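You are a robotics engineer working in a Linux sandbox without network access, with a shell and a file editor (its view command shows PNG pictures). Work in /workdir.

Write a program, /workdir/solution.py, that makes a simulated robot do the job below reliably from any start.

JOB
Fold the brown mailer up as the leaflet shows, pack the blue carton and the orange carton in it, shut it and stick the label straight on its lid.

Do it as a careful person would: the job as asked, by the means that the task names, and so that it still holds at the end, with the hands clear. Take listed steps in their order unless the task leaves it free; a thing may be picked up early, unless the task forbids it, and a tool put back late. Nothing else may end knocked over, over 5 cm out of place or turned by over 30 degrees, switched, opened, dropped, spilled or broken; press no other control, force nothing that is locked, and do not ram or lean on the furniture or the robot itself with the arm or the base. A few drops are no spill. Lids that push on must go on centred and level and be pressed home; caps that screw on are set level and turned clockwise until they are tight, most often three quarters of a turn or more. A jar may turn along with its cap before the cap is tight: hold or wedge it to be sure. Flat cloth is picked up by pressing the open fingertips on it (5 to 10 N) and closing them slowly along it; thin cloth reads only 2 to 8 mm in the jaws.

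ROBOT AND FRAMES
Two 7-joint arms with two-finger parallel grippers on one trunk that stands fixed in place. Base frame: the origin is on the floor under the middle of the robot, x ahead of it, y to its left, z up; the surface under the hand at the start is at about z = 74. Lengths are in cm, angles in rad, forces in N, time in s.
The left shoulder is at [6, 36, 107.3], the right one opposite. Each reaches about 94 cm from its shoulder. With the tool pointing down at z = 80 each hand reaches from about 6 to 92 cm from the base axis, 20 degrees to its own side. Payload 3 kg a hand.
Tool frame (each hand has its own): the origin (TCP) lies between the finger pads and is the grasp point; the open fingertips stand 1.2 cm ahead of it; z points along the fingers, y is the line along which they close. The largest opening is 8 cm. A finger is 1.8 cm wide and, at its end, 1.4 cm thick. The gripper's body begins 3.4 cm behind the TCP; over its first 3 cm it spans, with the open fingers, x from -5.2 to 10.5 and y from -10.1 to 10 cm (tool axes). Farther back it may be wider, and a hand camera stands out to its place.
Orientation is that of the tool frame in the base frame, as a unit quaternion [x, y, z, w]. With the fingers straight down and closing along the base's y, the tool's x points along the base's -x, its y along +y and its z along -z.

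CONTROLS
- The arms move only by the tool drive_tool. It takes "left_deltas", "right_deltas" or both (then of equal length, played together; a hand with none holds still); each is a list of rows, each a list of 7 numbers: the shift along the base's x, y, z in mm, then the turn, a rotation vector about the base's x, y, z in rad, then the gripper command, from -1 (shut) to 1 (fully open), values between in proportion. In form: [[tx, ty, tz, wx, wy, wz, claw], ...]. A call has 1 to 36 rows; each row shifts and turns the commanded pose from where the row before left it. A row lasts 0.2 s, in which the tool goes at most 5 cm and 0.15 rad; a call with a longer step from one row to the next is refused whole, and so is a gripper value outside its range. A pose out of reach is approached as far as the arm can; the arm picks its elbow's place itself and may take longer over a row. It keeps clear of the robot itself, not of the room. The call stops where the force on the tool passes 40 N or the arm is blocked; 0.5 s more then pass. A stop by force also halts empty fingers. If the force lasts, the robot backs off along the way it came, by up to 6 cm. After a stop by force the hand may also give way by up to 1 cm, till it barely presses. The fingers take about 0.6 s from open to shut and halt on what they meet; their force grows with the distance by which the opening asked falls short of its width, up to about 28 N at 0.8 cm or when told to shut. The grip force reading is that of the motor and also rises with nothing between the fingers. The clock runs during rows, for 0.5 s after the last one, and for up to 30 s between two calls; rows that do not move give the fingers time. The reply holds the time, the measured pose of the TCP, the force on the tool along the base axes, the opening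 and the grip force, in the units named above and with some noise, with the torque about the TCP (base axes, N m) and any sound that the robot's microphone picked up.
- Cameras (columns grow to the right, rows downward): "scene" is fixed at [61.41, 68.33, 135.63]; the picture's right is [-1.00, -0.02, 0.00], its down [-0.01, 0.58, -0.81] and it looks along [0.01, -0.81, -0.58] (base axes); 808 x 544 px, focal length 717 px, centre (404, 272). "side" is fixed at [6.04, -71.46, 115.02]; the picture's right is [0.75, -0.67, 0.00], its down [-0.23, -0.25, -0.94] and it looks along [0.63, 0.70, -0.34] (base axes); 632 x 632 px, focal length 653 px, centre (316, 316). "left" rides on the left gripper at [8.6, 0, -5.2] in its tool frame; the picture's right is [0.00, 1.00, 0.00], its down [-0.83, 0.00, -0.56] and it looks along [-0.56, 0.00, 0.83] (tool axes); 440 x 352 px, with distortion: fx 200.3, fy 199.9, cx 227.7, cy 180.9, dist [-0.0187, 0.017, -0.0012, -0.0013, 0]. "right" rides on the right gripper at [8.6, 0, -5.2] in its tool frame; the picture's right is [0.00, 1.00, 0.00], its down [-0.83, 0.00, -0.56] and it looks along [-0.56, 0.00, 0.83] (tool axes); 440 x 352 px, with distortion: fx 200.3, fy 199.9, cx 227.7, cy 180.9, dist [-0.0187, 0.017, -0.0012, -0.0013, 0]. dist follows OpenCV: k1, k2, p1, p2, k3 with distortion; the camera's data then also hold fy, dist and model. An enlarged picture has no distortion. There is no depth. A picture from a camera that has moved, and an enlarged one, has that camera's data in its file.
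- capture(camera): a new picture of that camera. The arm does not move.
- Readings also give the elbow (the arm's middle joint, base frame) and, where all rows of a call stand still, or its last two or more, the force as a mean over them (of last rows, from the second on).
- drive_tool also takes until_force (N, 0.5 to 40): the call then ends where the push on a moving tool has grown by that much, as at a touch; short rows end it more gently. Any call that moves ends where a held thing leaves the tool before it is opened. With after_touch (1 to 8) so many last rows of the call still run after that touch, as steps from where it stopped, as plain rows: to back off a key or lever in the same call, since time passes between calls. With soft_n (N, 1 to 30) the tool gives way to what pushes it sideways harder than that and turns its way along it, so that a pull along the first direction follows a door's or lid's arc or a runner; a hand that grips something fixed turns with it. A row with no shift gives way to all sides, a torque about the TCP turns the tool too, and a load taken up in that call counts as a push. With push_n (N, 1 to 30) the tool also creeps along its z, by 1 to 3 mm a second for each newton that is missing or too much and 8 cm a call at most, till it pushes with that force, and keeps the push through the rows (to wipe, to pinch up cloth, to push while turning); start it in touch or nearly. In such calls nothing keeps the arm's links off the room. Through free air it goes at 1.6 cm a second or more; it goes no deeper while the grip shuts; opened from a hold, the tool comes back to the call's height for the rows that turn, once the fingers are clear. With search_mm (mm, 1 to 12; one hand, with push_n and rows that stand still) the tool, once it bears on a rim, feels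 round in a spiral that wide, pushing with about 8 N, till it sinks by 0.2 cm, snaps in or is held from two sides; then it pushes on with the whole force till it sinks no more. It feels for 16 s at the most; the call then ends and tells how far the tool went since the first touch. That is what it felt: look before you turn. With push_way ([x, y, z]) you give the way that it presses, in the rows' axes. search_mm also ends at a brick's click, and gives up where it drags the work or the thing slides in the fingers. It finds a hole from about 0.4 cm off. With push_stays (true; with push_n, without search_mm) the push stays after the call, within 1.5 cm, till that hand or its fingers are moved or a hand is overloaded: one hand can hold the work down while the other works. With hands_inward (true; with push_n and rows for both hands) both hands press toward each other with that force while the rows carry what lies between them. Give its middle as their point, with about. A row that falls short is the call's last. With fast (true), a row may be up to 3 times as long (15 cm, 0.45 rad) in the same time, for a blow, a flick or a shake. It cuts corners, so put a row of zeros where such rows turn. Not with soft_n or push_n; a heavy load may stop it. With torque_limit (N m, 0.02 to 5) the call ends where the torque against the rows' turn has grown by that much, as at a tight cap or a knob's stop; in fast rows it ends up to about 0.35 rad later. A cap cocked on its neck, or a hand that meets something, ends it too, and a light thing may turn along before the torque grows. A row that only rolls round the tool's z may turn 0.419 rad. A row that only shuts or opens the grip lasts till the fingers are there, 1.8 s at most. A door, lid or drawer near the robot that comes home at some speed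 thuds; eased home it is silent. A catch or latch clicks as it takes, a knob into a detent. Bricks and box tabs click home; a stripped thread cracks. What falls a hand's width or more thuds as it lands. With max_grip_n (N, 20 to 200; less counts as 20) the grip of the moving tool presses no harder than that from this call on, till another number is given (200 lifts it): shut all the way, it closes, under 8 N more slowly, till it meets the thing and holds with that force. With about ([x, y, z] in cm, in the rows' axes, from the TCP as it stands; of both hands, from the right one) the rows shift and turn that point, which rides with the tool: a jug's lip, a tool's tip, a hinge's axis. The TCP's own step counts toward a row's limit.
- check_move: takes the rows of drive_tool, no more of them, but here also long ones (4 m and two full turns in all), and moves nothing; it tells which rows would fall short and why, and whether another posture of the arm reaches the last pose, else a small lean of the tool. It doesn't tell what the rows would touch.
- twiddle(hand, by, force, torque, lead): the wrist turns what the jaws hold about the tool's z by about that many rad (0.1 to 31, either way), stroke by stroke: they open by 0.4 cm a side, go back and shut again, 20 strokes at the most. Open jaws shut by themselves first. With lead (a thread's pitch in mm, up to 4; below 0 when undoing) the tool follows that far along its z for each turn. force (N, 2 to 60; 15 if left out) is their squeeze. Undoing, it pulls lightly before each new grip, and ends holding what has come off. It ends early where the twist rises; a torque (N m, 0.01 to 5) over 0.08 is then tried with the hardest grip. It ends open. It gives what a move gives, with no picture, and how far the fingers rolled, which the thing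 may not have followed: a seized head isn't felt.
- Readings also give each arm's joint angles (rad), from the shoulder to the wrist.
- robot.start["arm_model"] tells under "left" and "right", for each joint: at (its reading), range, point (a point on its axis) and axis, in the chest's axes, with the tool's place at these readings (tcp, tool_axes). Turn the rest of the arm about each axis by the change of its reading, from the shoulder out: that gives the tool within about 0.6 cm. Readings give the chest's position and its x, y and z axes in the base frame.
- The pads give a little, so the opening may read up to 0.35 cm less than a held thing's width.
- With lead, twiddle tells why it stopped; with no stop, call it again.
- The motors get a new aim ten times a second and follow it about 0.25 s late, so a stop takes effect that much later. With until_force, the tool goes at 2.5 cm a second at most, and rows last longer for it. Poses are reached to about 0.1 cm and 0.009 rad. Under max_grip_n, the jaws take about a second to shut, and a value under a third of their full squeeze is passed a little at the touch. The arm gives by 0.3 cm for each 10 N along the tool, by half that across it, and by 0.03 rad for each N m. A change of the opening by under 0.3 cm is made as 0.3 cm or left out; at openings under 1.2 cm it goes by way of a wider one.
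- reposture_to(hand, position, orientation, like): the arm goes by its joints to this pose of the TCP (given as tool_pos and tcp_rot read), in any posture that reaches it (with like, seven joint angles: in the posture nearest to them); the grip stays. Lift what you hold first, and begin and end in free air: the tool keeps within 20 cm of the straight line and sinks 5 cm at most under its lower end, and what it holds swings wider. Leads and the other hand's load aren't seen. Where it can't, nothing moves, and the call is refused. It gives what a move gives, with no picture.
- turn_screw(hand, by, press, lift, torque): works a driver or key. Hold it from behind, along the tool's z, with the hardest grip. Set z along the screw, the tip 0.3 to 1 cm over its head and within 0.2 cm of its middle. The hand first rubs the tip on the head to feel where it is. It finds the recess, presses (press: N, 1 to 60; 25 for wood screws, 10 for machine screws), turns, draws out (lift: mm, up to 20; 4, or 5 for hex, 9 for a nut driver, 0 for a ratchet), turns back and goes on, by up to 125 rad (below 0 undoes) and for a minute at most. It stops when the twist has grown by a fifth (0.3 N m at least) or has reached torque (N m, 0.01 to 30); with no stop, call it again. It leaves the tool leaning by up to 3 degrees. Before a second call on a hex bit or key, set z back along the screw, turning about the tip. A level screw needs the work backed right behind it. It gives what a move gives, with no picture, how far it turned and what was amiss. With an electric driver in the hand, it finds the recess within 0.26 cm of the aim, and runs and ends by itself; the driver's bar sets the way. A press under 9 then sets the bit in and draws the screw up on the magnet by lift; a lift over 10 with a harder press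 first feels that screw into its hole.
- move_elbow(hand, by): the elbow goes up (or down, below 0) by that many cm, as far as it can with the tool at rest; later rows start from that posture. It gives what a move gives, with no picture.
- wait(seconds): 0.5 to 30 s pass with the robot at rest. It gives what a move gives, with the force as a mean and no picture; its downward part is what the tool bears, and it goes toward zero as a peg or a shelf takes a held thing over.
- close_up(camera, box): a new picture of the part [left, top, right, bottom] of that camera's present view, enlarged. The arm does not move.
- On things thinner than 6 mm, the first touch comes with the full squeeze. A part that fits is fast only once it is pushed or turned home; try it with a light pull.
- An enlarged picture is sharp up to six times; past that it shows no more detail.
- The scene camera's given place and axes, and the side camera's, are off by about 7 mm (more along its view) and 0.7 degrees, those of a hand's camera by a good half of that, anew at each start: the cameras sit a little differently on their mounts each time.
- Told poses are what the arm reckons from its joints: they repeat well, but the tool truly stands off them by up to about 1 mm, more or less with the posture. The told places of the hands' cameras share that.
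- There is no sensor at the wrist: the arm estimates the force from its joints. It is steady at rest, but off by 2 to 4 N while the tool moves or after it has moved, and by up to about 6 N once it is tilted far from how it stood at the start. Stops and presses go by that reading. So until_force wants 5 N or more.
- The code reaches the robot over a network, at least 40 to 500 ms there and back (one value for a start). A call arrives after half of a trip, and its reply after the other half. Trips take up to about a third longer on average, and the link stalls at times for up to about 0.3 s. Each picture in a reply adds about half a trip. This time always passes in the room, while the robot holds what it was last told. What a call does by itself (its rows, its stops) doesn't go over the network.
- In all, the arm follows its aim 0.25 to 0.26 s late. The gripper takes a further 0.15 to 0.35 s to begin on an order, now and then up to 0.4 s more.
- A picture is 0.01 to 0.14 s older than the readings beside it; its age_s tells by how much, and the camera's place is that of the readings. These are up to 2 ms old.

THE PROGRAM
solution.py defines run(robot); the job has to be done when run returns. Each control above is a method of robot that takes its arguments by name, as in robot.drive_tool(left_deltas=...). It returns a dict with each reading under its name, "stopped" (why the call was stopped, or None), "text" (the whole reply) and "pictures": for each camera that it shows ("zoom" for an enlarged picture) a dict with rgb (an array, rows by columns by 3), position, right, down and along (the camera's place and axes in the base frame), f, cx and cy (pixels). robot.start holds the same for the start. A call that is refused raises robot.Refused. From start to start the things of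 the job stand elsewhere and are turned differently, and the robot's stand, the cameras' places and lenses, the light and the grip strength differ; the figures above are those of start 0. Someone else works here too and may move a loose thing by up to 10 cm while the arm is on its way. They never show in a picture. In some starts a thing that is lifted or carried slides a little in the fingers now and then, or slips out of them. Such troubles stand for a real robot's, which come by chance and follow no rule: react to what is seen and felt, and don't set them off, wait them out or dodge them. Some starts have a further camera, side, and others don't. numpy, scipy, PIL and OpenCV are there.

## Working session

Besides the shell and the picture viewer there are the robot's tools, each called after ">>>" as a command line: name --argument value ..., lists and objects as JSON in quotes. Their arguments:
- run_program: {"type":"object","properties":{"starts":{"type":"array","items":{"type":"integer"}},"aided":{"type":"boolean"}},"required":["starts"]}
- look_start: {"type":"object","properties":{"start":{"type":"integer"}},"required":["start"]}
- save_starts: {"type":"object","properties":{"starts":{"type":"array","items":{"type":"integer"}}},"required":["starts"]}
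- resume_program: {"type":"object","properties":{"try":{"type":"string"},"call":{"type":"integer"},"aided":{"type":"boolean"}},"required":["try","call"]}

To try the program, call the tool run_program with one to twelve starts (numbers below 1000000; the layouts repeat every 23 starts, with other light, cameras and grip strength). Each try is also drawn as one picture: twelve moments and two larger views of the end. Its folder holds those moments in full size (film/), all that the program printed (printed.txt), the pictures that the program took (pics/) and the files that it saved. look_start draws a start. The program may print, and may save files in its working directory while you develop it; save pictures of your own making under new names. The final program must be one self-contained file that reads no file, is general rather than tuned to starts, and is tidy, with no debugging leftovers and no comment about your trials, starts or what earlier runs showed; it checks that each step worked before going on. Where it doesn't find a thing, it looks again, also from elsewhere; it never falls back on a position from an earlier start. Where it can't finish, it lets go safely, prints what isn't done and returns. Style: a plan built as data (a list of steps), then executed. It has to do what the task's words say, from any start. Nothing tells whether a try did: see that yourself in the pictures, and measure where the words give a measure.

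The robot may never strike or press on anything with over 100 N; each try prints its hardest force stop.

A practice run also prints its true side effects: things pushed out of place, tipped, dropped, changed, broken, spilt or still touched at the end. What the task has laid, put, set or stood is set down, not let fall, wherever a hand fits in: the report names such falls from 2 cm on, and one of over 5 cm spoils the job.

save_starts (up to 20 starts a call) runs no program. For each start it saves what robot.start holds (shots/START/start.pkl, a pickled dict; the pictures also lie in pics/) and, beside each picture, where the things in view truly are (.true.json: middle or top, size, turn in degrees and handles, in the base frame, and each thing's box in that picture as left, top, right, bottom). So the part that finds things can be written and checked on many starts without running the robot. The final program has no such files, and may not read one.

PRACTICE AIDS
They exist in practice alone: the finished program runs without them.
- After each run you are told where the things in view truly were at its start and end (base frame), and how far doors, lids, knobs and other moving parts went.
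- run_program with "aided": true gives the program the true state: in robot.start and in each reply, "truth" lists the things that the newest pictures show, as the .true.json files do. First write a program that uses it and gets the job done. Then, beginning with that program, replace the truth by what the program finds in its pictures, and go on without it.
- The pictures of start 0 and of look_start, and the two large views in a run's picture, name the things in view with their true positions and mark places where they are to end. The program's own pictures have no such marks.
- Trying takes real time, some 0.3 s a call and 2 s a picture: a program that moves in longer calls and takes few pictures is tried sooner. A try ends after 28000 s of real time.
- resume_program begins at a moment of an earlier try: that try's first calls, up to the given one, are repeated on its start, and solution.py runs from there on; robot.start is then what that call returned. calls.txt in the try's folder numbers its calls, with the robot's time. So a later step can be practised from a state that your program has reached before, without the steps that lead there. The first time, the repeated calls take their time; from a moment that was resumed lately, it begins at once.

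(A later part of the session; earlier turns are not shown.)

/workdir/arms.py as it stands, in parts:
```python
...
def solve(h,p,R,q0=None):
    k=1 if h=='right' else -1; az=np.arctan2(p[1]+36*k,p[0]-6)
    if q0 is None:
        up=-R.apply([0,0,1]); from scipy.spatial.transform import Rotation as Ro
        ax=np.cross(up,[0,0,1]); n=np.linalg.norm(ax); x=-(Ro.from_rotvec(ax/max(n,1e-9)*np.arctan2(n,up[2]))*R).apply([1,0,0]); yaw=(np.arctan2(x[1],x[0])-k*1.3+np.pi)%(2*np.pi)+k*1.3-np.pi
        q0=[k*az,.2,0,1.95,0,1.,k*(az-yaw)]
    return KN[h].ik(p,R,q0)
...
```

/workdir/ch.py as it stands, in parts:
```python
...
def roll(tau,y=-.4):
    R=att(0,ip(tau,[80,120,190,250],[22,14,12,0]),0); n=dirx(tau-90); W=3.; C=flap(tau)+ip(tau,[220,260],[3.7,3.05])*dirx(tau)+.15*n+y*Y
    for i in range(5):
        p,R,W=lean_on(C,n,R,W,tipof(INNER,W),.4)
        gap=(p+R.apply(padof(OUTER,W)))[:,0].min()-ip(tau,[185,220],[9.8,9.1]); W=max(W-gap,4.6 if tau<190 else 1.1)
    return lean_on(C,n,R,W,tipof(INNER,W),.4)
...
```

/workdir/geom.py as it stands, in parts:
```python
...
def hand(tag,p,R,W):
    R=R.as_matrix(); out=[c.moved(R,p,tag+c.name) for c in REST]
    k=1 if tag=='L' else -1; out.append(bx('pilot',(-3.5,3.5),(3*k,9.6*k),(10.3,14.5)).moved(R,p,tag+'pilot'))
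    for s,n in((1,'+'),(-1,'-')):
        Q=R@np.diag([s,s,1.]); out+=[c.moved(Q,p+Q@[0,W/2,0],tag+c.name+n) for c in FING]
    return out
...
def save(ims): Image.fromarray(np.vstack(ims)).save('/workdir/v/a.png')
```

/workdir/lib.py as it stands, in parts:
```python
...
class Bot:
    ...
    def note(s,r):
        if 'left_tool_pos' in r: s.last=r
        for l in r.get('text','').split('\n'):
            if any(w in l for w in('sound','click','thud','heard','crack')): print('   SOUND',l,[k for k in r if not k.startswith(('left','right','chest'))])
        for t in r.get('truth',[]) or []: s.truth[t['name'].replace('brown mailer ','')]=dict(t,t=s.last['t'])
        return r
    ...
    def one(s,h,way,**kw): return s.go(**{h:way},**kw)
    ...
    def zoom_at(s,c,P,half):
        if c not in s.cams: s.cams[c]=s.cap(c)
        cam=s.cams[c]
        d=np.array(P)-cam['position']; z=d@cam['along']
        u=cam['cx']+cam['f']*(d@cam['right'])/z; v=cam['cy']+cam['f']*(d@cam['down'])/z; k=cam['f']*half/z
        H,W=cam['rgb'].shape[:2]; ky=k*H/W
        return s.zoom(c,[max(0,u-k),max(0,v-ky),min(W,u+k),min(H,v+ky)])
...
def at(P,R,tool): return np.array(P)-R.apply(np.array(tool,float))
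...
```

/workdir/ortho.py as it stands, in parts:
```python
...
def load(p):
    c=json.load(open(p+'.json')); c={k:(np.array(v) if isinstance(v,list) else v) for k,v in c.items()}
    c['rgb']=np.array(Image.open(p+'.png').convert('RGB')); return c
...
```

View /workdir/v/a.png

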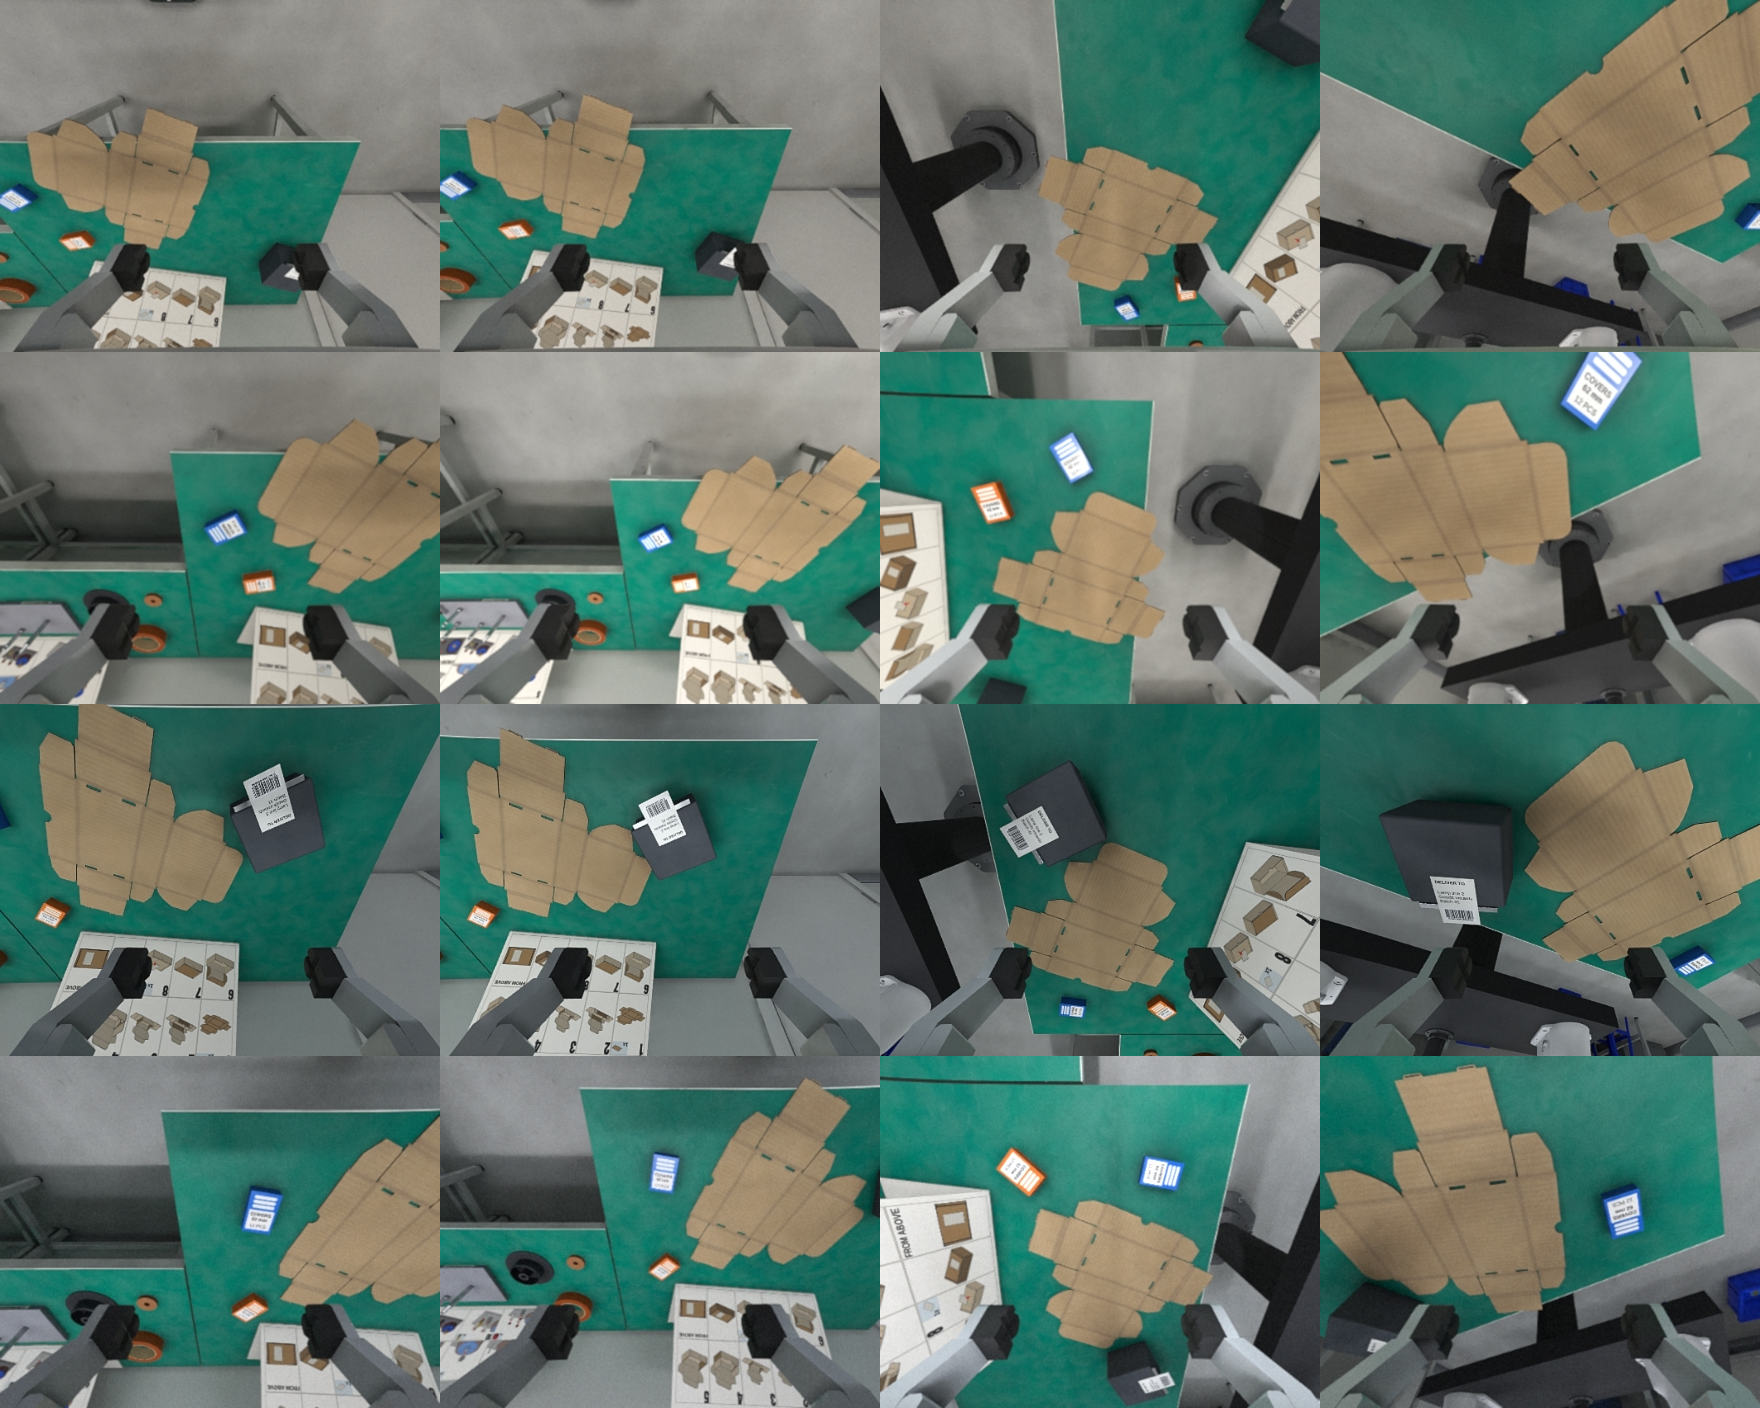

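```bash
cd /workdir; mkdir -p src; cat > src/p1.py <<'E'
"""Fold a mailer box, pack two cartons in it, shut it and stick a label on its lid.

Lengths are in cm, angles in degrees. Most hand poses are written in the frame of
the thing that is worked on. The mailer's frame has its origin on the table under
the middle of the floor panel, x to the right along the long side, y toward the
lid and z up. Poses are written for the right hand and mirrored for the left one.
"""
import math
from collections import namedtuple

import cv2
import numpy as np
from scipy import ndimage, sparse
from scipy.sparse.csgraph import dijkstra
from scipy.spatial.transform import Rotation

HANDS = ("left", "right")
SIGN = {"left": -1, "right": 1}
OTHER = {"left": "right", "right": "left"}
X, Y, Z = np.eye(3)


class Trouble(Exception):
    """A step did not come out as it should."""


# ---------------------------------------------------------------- frames and poses

def vec(*values):
    return np.array(values, float)


def cos_sin(angle):
    return math.cos(math.radians(angle)), math.sin(math.radians(angle))


def wrap(angle, period=360):
    return (angle + period / 2) % period - period / 2


def about(axis, angle):
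    return Rotation.from_rotvec(np.asarray(axis) * math.radians(angle))


def steps(first, last, stride):
    """Evenly spaced values from first to last, at most a stride apart."""
    return np.linspace(first, last, 1 + max(1, math.ceil(abs(last - first) / stride)))


def attitude(yaw=0, lean_x=0, lean_y=0):
    """A downward hand turned by yaw, its wrist leaning toward the base's x and y."""
    lean = Rotation.from_rotvec(np.radians([-lean_y, lean_x, 0]))
    return lean * about(Z, yaw) * about(Y, 180)


def yaw_and_lean(hand, rot):
    """The arguments of attitude, with the yaw on the branch this hand's wrist can take."""
    up = -rot.apply(Z)
    across = math.hypot(up[0], up[1])
    lean = up[:2] / max(across, 1e-12) * math.degrees(math.atan2(across, up[2]))
    ahead = -(Rotation.from_rotvec(np.radians([lean[1], -lean[0], 0])) * rot).apply(X)
    middle = 65 * SIGN[hand]
    return vec(middle + wrap(math.degrees(math.atan2(ahead[1], ahead[0])) - middle), *lean)


class Pose(namedtuple("Pose", "at rot gap")):
    """Place and orientation of the tool, and the opening of its fingers."""

    def shifted(self, x=0, y=0, z=0):
        return self._replace(at=self.at + vec(x, y, z))

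    def level(self, z):
        return self._replace(at=vec(self.at[0], self.at[1], z))

    def opened(self, gap):
        return self._replace(gap=gap)

    def turned(self, turn, pivot):
        return Pose(pivot + turn.apply(self.at - pivot), turn * self.rot, self.gap)

    def on(self, hand):
        """A right-hand pose as it is for this hand."""
        if hand == "right":
            return self
        flip = np.diag([-1.0, 1, 1])
        rot = Rotation.from_matrix(flip @ self.rot.as_matrix() @ np.diag([1.0, -1, 1]))
        return Pose(flip @ self.at, rot, self.gap)


class Frame:
    """An upright frame, given by the x, y, z and yaw of a thing's state."""

    def __init__(self, x, y, z, yaw, **_):
        self.origin, self.turn = vec(x, y, z), about(Z, yaw)

    def point(self, points):
        return self.origin + self.turn.apply(points)

    def local_point(self, points):
        return self.turn.inv().apply(points - self.origin)

    def pose(self, pose):
        return Pose(self.point(pose.at), self.turn * pose.rot, pose.gap)

    def local_pose(self, pose):
        return Pose(self.local_point(pose.at), self.turn.inv() * pose.rot, pose.gap)


E
cat > src/p2.py <<'E'
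# ---------------------------------------------------------------- shapes of the things

CARD = 0.3
CARTON = (4.6, 6.8, 2.2)
LABEL = (5.0, 7.5)
FEEDER_HEIGHT = 7.5

Panel = namedtuple("Panel", "parent hinge axis corners")


def prism(outline, low, high):
    return np.array([(x, y, z) for z in (low, high) for x, y in outline], float)


def rectangle(left, right, front, back):
    return [(left, front), (right, front), (right, back), (left, back)]


def cut_blank():
    """The mailer's convex panels as they lie flat, each hinged to an earlier one."""
    panels = {}

    def add(name, parent, hinge, axis, outline):
        panels[name] = Panel(parent, vec(*hinge, CARD / 2), vec(*axis, 0), prism(outline, 0, CARD))

    add("floor", None, (0, 0), (1, 0), rectangle(-8.87, 8.87, -5.42, 5.42))
    add("front", "floor", (0, -5.42), (-1, 0), rectangle(-8.55, 8.55, -10.7, -5.42))
    add("back", "floor", (0, 5.42), (1, 0), rectangle(-8.55, 8.55, 5.42, 10.7))
    add("lid", "back", (0, 10.7), (1, 0), rectangle(-7.75, 7.75, 10.7, 21.15))
    tuck = [(7.25, 21.15), (7.25, 23.6), (7.07, 24.5), (6.58, 25.23), (5.85, 25.72), (4.95, 25.9)]
    add("tuck", "lid", (0, 21.15), (1, 0), [(s * x, y) for s in (1, -1) for x, y in tuck])
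    ear = [(8.55, 5.7), (13.15, 5.7), (13.55, 6.1), (13.55, 8.9), (11, 10.4), (8.55, 10.5)]
    wing = [(7.75, 20.6), (12, 19.1), (12, 15.6), (11.3, 14.2), (10.3, 12.8), (9, 11.6), (7.75, 11)]
    inner = [(14.83, -5.2), (20, -4.85), (20, 4.85), (14.83, 5.2)]
    for side, s in SIGN.items():
        for name, parent, hinge, outline in (
                ("front ear", "front", 8.55, [(x, -y) for x, y in ear]),
                ("back ear", "back", 8.55, ear),
                ("outer", "floor", 8.87, rectangle(8.87, 14.07, -5.55, 5.55)),
                ("top", f"{side} outer", 14.07, rectangle(14.07, 14.83, -5.2, 5.2)),
                ("inner", f"{side} top", 14.83, inner),
                ("wing", "lid", 7.75, wing)):
            add(f"{side} {name}", parent, (s * hinge, 0), (0, -s), [(s * x, y) for x, y in outline])
    return panels


PANELS = cut_blank()


def mailer_solids(state):
    """The corners of every panel in the base frame; the state holds the folds by name."""
    frame = Frame(state["x"], state["y"], state["z"], state["yaw"])
    placed = {None: (frame.turn.as_matrix(), frame.origin)}
    solids = []
    for name, panel in PANELS.items():
        turn, origin = placed[panel.parent]
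        fold = cv2.Rodrigues(panel.axis * math.radians(state.get(name, 0)))[0]
        turn, origin = turn @ fold, origin + turn @ (panel.hinge - fold @ panel.hinge)
        placed[name] = turn, origin
        solids.append(panel.corners @ turn.T + origin)
    return solids


def block(width, length, height):
    """The solids function of a plain block that stands on its frame's origin."""
    corners = prism(rectangle(-width / 2, width / 2, -length / 2, length / 2), 0, height)
    return lambda state: [Frame(**state).point(corners)]


E
cat > t10.py <<'E'
import pickle,numpy as np,cv2
from PIL import Image
def balance(rgb):
    f=rgb.astype(np.float32); hsv=cv2.cvtColor(f/255,cv2.COLOR_RGB2HSV); m=(hsv[...,1]<.2)&(hsv[...,2]>.25)&(hsv[...,2]<.95)
    g=np.median(f[m]/f[m].mean(1,keepdims=True),0); return f/g,g
out=[]
for n in range(23):
    S=pickle.load(open(f'shots/{n}/start.pkl','rb')); s=f'{n:2d}'
    for h in('left','right'):
        f,g=balance(S['pictures'][h]['rgb']); hsv=cv2.cvtColor(cv2.GaussianBlur(f,(0,0),.8)/255,cv2.COLOR_RGB2HSV); H,Sa,V=hsv.transpose(2,0,1)
        s+=f' |{g.round(2)}'
        for nm,m in(('c',(H>22)&(H<50)&(Sa>.2)&(Sa<.6)),('g',(H>130)&(H<190)&(Sa>.3)),('o',(H>5)&(H<40)&(Sa>.65)),('b',(H>200)&(H<240)&(Sa>.4)&(V>.3))):
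            m=cv2.erode(m.astype(np.uint8),np.ones((3,3)))>0
            if m.sum()>8 and (h=='right' or nm=='c'): s+=f' {nm}:H{np.percentile(H[m],2):.0f}-{np.percentile(H[m],98):.0f} S{np.percentile(Sa[m],2):.2f}-{np.percentile(Sa[m],98):.2f}'.replace('0.','.')
    print(s)
E
python3 t10.py
```

```text
 0 |[0.94 1.02 1.04] c:H30-32 S.30-.38 |[0.95 1.02 1.02] c:H29-32 S.30-.37 g:H168-172 S.52-.89 b:H209-216 S.57-.83
 1 |[0.99 1.   1.01] c:H30-33 S.31-.35 |[0.97 1.01 1.01] c:H30-33 S.31-.42 g:H168-171 S.56-.88 o:H18-23 S.72-.84 b:H211-228 S.61-.88
 2 |[0.97 1.01 1.02] c:H31-35 S.30-.38 |[0.99 1.01 1.  ] c:H31-34 S.30-.41 g:H167-171 S.59-.91 o:H21-23 S.73-.85 b:H211-218 S.65-.90
 3 |[1.02 1.01 0.97] c:H31-34 S.31-.36 |[0.93 1.03 1.04] c:H30-34 S.30-.39 g:H168-171 S.56-.88 o:H19-22 S.70-.77 b:H211-228 S.60-.84
 4 |[0.97 1.02 1.01] c:H31-35 S.30-.38 |[0.98 1.02 1.  ] c:H31-33 S.31-.41 g:H167-171 S.56-.89 o:H21-23 S.68-.84 b:H212-217 S.68-.87
 5 |[0.99 1.03 0.98] c:H30-34 S.31-.37 |[0.98 1.03 0.99] c:H29-34 S.31-.40 g:H167-172 S.57-.92 o:H19-23 S.70-.87 b:H212-218 S.68-.92
 6 |[0.98 1.02 0.99] c:H31-34 S.30-.36 |[0.98 1.01 1.01] c:H30-34 S.30-.39 g:H167-171 S.57-.92 o:H21-22 S.72-.81 b:H211-217 S.42-.87
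 7 |[0.91 1.02 1.07] c:H31-34 S.31-.35 |[0.94 1.01 1.05] c:H29-33 S.31-.38 g:H168-172 S.59-.90 o:H18-23 S.69-.82 b:H211-227 S.43-.88
 8 |[0.97 1.01 1.01] c:H29-33 S.32-.37 |[1.02 1.02 0.96] c:H30-35 S.29-.42 g:H166-171 S.58-.90 o:H19-24 S.73-.82 b:H213-231 S.55-.83
 9 |[1.03 1.02 0.95] c:H32-35 S.31-.36 |[1.   1.02 0.98] c:H31-36 S.30-.41 g:H166-171 S.53-.95 o:H19-24 S.71-.87 b:H212-227 S.59-.87
10 |[1.01 1.01 0.98] c:H31-34 S.30-.35 |[1.04 1.01 0.96] c:H31-36 S.29-.40 g:H167-171 S.56-.88 o:H19-25 S.69-.80 b:H210-227 S.61-.83
11 |[0.97 1.04 1.  ] c:H31-34 S.32-.38 |[1.03 1.03 0.94] c:H30-34 S.32-.40 g:H167-171 S.56-.87 o:H23-25 S.72-.86 b:H211-219 S.62-.87
12 |[1.   1.01 0.98] c:H32-35 S.31-.38 |[0.99 1.02 0.98] c:H30-37 S.29-.41 g:H167-171 S.56-.88 o:H18-26 S.69-.81 b:H211-216 S.61-.83
13 |[0.98 1.01 1.01] c:H31-34 S.31-.36 |[0.97 1.01 1.02] c:H30-33 S.31-.39 g:H168-172 S.56-.92 o:H19-25 S.71-.84 b:H211-218 S.64-.87
14 |[1.   1.01 0.99] c:H31-34 S.31-.36 |[1.02 1.02 0.96] c:H30-34 S.32-.39 g:H167-171 S.52-.89 b:H211-218 S.61-.87
15 |[1.03 1.   0.97] c:H32-35 S.29-.36 |[0.97 1.02 1.01] c:H27-33 S.31-.42 g:H168-172 S.55-.88 o:H18-23 S.70-.78 b:H212-227 S.49-.76
16 |[0.96 1.01 1.02] c:H32-35 S.27-.40 |[0.98 1.03 0.99] c:H30-34 S.30-.39 g:H166-171 S.53-.90 b:H212-228 S.42-.86
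17 |[1.   1.02 0.98] c:H31-35 S.31-.38 |[1.01 1.02 0.97] c:H30-35 S.31-.41 g:H167-171 S.57-.89 o:H19-24 S.73-.85 b:H212-229 S.58-.87
18 |[1.02 1.01 0.97] c:H31-36 S.29-.37 |[1.02 1.01 0.97] c:H31-34 S.30-.39 g:H167-172 S.57-.90 o:H19-24 S.71-.84 b:H211-228 S.59-.87
19 |[0.97 1.01 1.02] c:H30-34 S.31-.40 |[0.97 1.01 1.02] c:H29-34 S.32-.42 g:H167-171 S.56-.90 o:H18-25 S.70-.84 b:H211-226 S.62-.83
20 |[1.   1.01 0.99] c:H30-34 S.31-.40 |[0.99 1.01 0.99] c:H30-34 S.31-.45 g:H168-171 S.55-.90 o:H19-24 S.68-.84 b:H212-229 S.53-.72
21 |[0.98 1.   1.02] c:H30-33 S.30-.35 |[1.   1.02 0.98] c:H30-34 S.28-.40 g:H167-172 S.56-.91 o:H20-24 S.72-.79 b:H208-227 S.57-.85
22 |[1.02 1.01 0.97] c:H30-34 S.31-.37 |[1.02 1.02 0.96] c:H30-35 S.29-.40 g:H167-171 S.54-.86 o:H19-25 S.69-.80 b:H211-217 S.65-.87
```

```bash
cd /workdir; cat > src/p3.py <<'E'
# ---------------------------------------------------------------- pictures

COLOURS = {  # ranges of hue, saturation and brightness in a white-balanced picture
    "card": ((20, 55), (0.2, 0.66), (0.08, 1.5)),
    "table": ((135, 190), (0.3, 1.0), (0.08, 1.5)),
    "orange": ((5, 29), (0.64, 1.0), (0.15, 1.5)),
    "blue": ((200, 240), (0.42, 1.0), (0.2, 1.5)),
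    "white": ((0, 360), (0.0, 0.16), (0.55, 1.5)),
    "dark": ((0, 360), (0.0, 0.45), (0.0, 0.45)),
}
NEAR = 6.0


def sample(image, pixels):
    """The image's values at these pixels, interpolated."""
    flat = np.ascontiguousarray(pixels, np.float32).reshape(-1, pixels.shape[-2], 2)
    values = cv2.remap(image, flat, None, cv2.INTER_LINEAR, borderMode=cv2.BORDER_REPLICATE)
    return values.reshape(pixels.shape[:-1] + image.shape[2:])


def blobs(mask, least):
    """The mask's connected patches of at least so many pixels, the largest first."""
    count, labels, stats, _ = cv2.connectedComponentsWithStats(mask.astype(np.uint8))
    order = sorted(range(1, count), key=lambda i: -stats[i, cv2.CC_STAT_AREA])
    return [labels == i for i in order if stats[i, cv2.CC_STAT_AREA] >= least]


def hull_of(mask):
    filled = np.zeros(mask.shape, np.uint8)
    return cv2.fillConvexPoly(filled, cv2.convexHull(cv2.findNonZero(mask.astype(np.uint8))), 1) > 0


class View:
    """A picture, freed of distortion and colour cast, and the camera that took it."""

    def __init__(self, camera, picture, mount=np.zeros(6)):
        self.camera, self.mount = camera, mount
        self.focal = vec(picture["f"], picture.get("fy", picture["f"]))
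        self.centre = vec(picture["cx"], picture["cy"]) - 0.5
        self.position = vec(*picture["position"])
        self.axes = np.array([picture["right"], picture["down"], picture["along"]], float)
        rgb = picture["rgb"].astype(np.float32) / 255
        if "dist" in picture:
            lens = np.vstack([np.c_[np.diag(self.focal), self.centre], Z])
            maps = cv2.initUndistortRectifyMap(lens, vec(*picture["dist"]), None, lens,
                                               rgb.shape[1::-1], cv2.CV_32FC1)
            rgb = cv2.remap(rgb, *maps, cv2.INTER_LINEAR, borderMode=cv2.BORDER_REPLICATE)
        _, saturation, value = cv2.split(cv2.cvtColor(rgb, cv2.COLOR_RGB2HSV))
        greys = rgb[(saturation < 0.2) & (value > 0.25) & (value < 0.95)]
        if len(greys) > 500:
            rgb = rgb / np.median(greys / greys.mean(1, keepdims=True), 0)
        self.rgb = cv2.GaussianBlur(rgb, (0, 0), 0.6)
        self.hsv = cv2.cvtColor(self.rgb, cv2.COLOR_RGB2HSV)
        self.size = vec(*rgb.shape[1::-1])

    def mask(self, colour):
        low, high = np.array(COLOURS[colour]).T
        return ((self.hsv >= low) & (self.hsv <= high)).all(2)

    def placement(self, error=0):
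        """The camera's position and axes, its mount being off by a shift and a turn."""
        mount = self.mount + error
        turn = cv2.Rodrigues(np.radians(mount[3:]))[0]
        return self.position + mount[:3] @ self.axes, turn.T @ self.axes

    def project(self, points, error=0):
        position, axes = self.placement(error)
        local = (points - position) @ axes.T
        return self.centre + self.focal * local[..., :2] / np.maximum(local[..., 2:], NEAR)

    def on_plane(self, pixels, height):
        """Where the rays through these pixels meet a level plane."""
        position, axes = self.placement()
        flat = (pixels - self.centre) / self.focal
        rays = np.concatenate([flat, np.ones(flat.shape[:-1] + (1,))], -1) @ axes
        return position + rays * (height - position[2]) / np.minimum(rays[..., 2:], -1e-3)

    def holds(self, pixels, border=3):
        return ((pixels >= border) & (pixels <= self.size - 1 - border)).all(-1)

    def draw(self, solids):
        mask = np.zeros(self.rgb.shape[:2], np.uint8)
        for corners in solids:
            hull = cv2.convexHull(np.round(self.project(corners) * 16).astype(np.int32))
            cv2.fillConvexPoly(mask, hull, 1, shift=4)
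        return mask

    def outline(self, solids, error=0):
        """Samples along the solids' common silhouette: corner pairs, shares and normals."""
        drawn = self.draw(solids).astype(np.float32)
        rows, first = [], 0
        for corners in solids:
            pixels = self.project(corners, error)
            ring = cv2.convexHull(pixels.astype(np.float32), returnPoints=False).ravel()
            for a, b in zip(ring, np.roll(ring, -1)):
                along = pixels[b] - pixels[a]
                length = np.linalg.norm(along)
                if 5 < length < 2000:
                    normal = vec(along[1], -along[0]) / length
                    rows += [(first + a, first + b, share, *normal)
                             for share in steps(2 / length, 1 - 2 / length, 3 / length)]
            first += len(corners)
        rows = np.array(rows).reshape(-1, 5)
        edges = Edges(rows[:, 0].astype(int), rows[:, 1].astype(int), rows[:, 2:3], rows[:, 3:])
        at = edges.pixels(self.project(np.vstack(solids), error))
        outside = at[:, None] + edges.normal[:, None] * vec(2.5, 4.5)[:, None]
        keep = self.holds(at, 5) & (sample(drawn, outside).max(1) < 0.3) if len(at) else []
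        return Edges(*(part[keep] for part in edges))


class Edges(namedtuple("Edges", "first second share normal")):
    def pixels(self, corner_pixels):
        return corner_pixels[self.first] * (1 - self.share) + corner_pixels[self.second] * self.share


def edge_offsets(view, inside, at, normal, reach):
    """How far along each normal the region really ends, or nan where it does not."""
    along = np.arange(-reach, reach + 0.1, 0.5)
    profile = sample(inside, at[:, None] + normal[:, None] * along[:, None])
    ends = (profile[:, :-1] >= 0.5) & (profile[:, 1:] < 0.5)
    distance = np.where(ends, np.abs(along[:-1] + 0.25), np.inf)
    rough = along[distance.argmin(1)] + 0.25
    span = np.arange(-2.75, 2.8, 0.5)
    colours = sample(view.rgb, at[:, None] + normal[:, None] * (rough[:, None] + span)[..., None])
    tint = colours - colours.mean(2, keepdims=True)
    near, far = tint[:, :2].mean(1), tint[:, -2:].mean(1)
    contrast = np.maximum(((near - far) ** 2).sum(1), 1e-6)
    share = ((tint - far[:, None]) * (near - far)[:, None]).sum(2) / contrast[:, None]
    return np.where(ends.any(1), rough + (share.clip(0, 1).mean(1) - 0.5) * 6, np.nan)


def fit_outline(views, regions, solids_of, state, spread, reaches=(8, 5, 3, 2, 2)):
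    """Adjust the state until the model's silhouette lies on the regions' borders.

    spread names the free values and how far each may be off; a name (camera, i) is
    one of the six errors of that camera's mount. Returns the new state and the
    share of the silhouette that was found where the model has it.
    """
    names, prior = list(spread), np.array([state.get(name, 0.0) for name in spread])
    sigma, values, matched = np.array(list(spread.values()), float), prior.copy(), 0.0
    regions = [region.astype(np.float32) for region in regions]

    def error(trial, view):
        return np.array([trial.get((view.camera, i), 0.0) for i in range(6)])

    for reach in reaches:
        trials = [{**state, **dict(zip(names, values + nudge))}
                  for nudge in [0, *np.diag(sigma) * 0.01]]
        solids = [solids_of(trial) for trial in trials]
        slopes, misses = [], []
        for view, region in zip(views, regions):
            edges = view.outline(solids[0], error(trials[0], view))
            if len(edges.first):
                at = np.array([edges.pixels(view.project(np.vstack(corners), error(trial, view)))
                               for trial, corners in zip(trials, solids)])
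                slopes.append(((at[1:] - at[0]) * edges.normal).sum(2).T / 0.01)
                misses.append(edge_offsets(view, region, at[0], edges.normal, reach))
        if not misses:
            break
        slopes, misses = np.vstack(slopes), np.concatenate(misses)
        found = np.isfinite(misses)
        slopes, misses, change = slopes[found], misses[found], np.zeros(len(names))
        for _ in range(4):
            weights = 0.5 / (1 + ((misses - slopes @ change) / (reach / 4)) ** 2) ** 2
            change = np.linalg.solve(slopes.T * weights @ slopes + np.eye(len(names)),
                                     slopes.T * weights @ misses + (prior - values) / sigma)
        values = values + change * sigma
        matched = (np.abs(misses - slopes @ change) < 1.2).sum() / len(found)
    return {**state, **dict(zip(names, values))}, matched


E
cat > t11.py <<'E'
for f in('p1','p2','p3'): exec(open(f'src/{f}.py').read())
import pickle,time,sys
from PIL import Image
np.set_printoptions(precision=2,suppress=True,linewidth=200)
RES=[]
for n in(3,10,18,19):
    V,T=pickle.load(open(f'runs/070_start{n}/views.pkl','rb')); m=T['brown mailer']
    views=[View(h,V[k][h]) for k in '0123' for h in HANDS]; t=time.time()
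    st=dict(x=m['centre'][0]+.3,y=m['centre'][1]-.3,z=74.,yaw=m['yaw']+1)
    sp=dict(x=1,y=1,yaw=3); sp.update({(h,i):.4 for h in HANDS for i in range(6)})
    for zfree in(0,1):
        if zfree: sp['z']=1
        s,q=fit_outline(views,[v.mask('card') for v in views],mailer_solids,st,sp)
        print(n,f"{time.time()-t:.1f}s q={q:.2f}",vec(s['x']-m['centre'][0],s['y']-m['centre'][1],s['z']-74,s['yaw']-m['yaw']),[vec(*[s[h,i] for i in range(6)]) for h in HANDS])
        if not zfree: s0=s
    s=s0
    for v in views: v.mount=vec(*[s[v.camera,i] for i in range(6)])
    s={k:s[k] for k in('x','y','z','yaw')}
    for v in views:
        u,q=fit_outline([v],[v.mask('card')],mailer_solids,s,dict(x=1,y=1,yaw=3)); print('    ',v.camera,f'{q:.2f}',vec(*[u[k]-s[k] for k in('x','y','yaw')]),end='')
        sol=mailer_solids(s); e=v.outline(sol); at=e.pixels(v.project(np.vstack(sol))); d=edge_offsets(v,v.mask('card').astype(np.float32),at,e.normal,3); ok=np.isfinite(d)
        RES.append(Frame(**s).local_point(v.on_plane((at+e.normal*d[:,None])[ok],74.22)))
    print()
P=np.vstack(RES); S=36; im=np.full((1400,800,3),255,np.uint8); f=lambda p:(int(abs(p[0])*S+20),int((26.8-p[1])*S))
for p in P: cv2.circle(im,f(p),1,(0,120,255),-1)
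for k,p in PANELS.items():
    c=p.corners[:len(p.corners)//2]; h=cv2.convexHull(c[:,:2].astype(np.float32))[:,0]
    cv2.polylines(im,[np.array([(int(x*S+20),int((26.8-y)*S)) for x,y in h])],True,(255,0,0),1)
Image.fromarray(im).save('v/a.png'); np.save('v/P.npy',P)
E
python3 t11.py
```

```text
3 0.2s q=0.93 [ 0.08  0.14  0.   -0.28] [array([ 0.09, -0.48, -0.17, -0.11, -0.22,  0.17]), array([ 0.18, -0.13, -0.1 , -0.47,  0.11, -0.05])]
3 0.5s q=0.93 [ 0.08  0.14 -0.   -0.28] [array([ 0.09, -0.49, -0.16, -0.12, -0.22,  0.17]), array([ 0.18, -0.13, -0.09, -0.47,  0.12, -0.06])]
     left 0.93 [-0.03 -0.01  0.26]     right 0.92 [-0.01  0.05 -0.02]     left 0.98 [0.05 0.07 0.38]     right 0.98 [ 0.01 -0.   -0.06]     left 0.96 [ 0.04 -0.05  0.11]     right 0.92 [ 0.04 -0.   -0.  ]     left 0.89 [-0.07 -0.1   0.11]     right 0.93 [-0.    0.01 -0.05]
10 0.2s q=0.92 [0.16 0.07 0.   0.29] [array([-0.19,  0.16, -0.4 , -0.03, -0.13,  0.16]), array([ 0.44,  0.14,  0.31, -0.16, -0.28,  0.48])]
10 0.4s q=0.91 [ 0.17  0.06 -0.22  0.29] [array([-0.17,  0.11, -0.28,  0.03, -0.17,  0.12]), array([ 0.46,  0.  ,  0.48, -0.19, -0.3 ,  0.49])]
     left 0.93 [-0.14 -0.05 -0.34]     right 0.92 [-0.    0.03  0.17]     left 0.97 [0.06 0.04 0.35]     right 0.98 [0.02 0.1  0.17]     left 0.98 [ 0.   -0.01 -0.03]     right 0.92 [0.03 0.06 0.19]     left 0.79 [ 0.01 -0.01 -0.01]     right 0.92 [ 0.01  0.02 -0.08]
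18 0.2s q=0.91 [0.04 0.01 0.   0.07] [array([ 0.33, -0.28, -0.85,  0.16,  0.11, -0.01]), array([ 0.15, -0.39,  0.67,  0.09,  0.2 , -0.37])]
18 0.4s q=0.92 [ 0.04  0.01 -0.03  0.06] [array([ 0.32, -0.29, -0.82,  0.16,  0.12, -0.  ]), array([ 0.15, -0.4 ,  0.7 ,  0.09,  0.2 , -0.38])]
     left 0.98 [ 0.02 -0.02 -0.03]     right 0.97 [ 0.03  0.01 -0.23]     left 0.98 [0.01 0.   0.03]     right 0.97 [ 0.08 -0.   -0.36]     left 0.93 [-0.02 -0.12 -0.02]     right 0.98 [ 0.05  0.03 -0.1 ]     left 0.92 [-0.13  0.02  0.17]     right 0.85 [0.01 0.03 0.11]
19 0.2s q=0.93 [0.03 0.08 0.   0.24] [array([ 0.08, -0.18, -0.14, -0.21, -0.12,  0.02]), array([ 0.17, -0.28,  0.53, -0.46,  0.29,  0.26])]
19 0.4s q=0.93 [0.03 0.08 0.07 0.23] [array([ 0.09, -0.14, -0.2 , -0.21, -0.12,  0.01]), array([ 0.18, -0.24,  0.46, -0.45,  0.28,  0.26])]
     left 0.95 [-0.01  0.01  0.21]     right 0.94 [ 0.    0.06 -0.09]     left 0.94 [ 0.02 -0.04  0.24]     right 0.95 [-0.01 -0.03  0.09]     left 0.98 [ 0.03 -0.06  0.26]     right 0.96 [-0.02  0.01 -0.11]     left 0.95 [ 0.02 -0.01 -0.07]     right 0.92 [ 0.01  0.03 -0.03]
```

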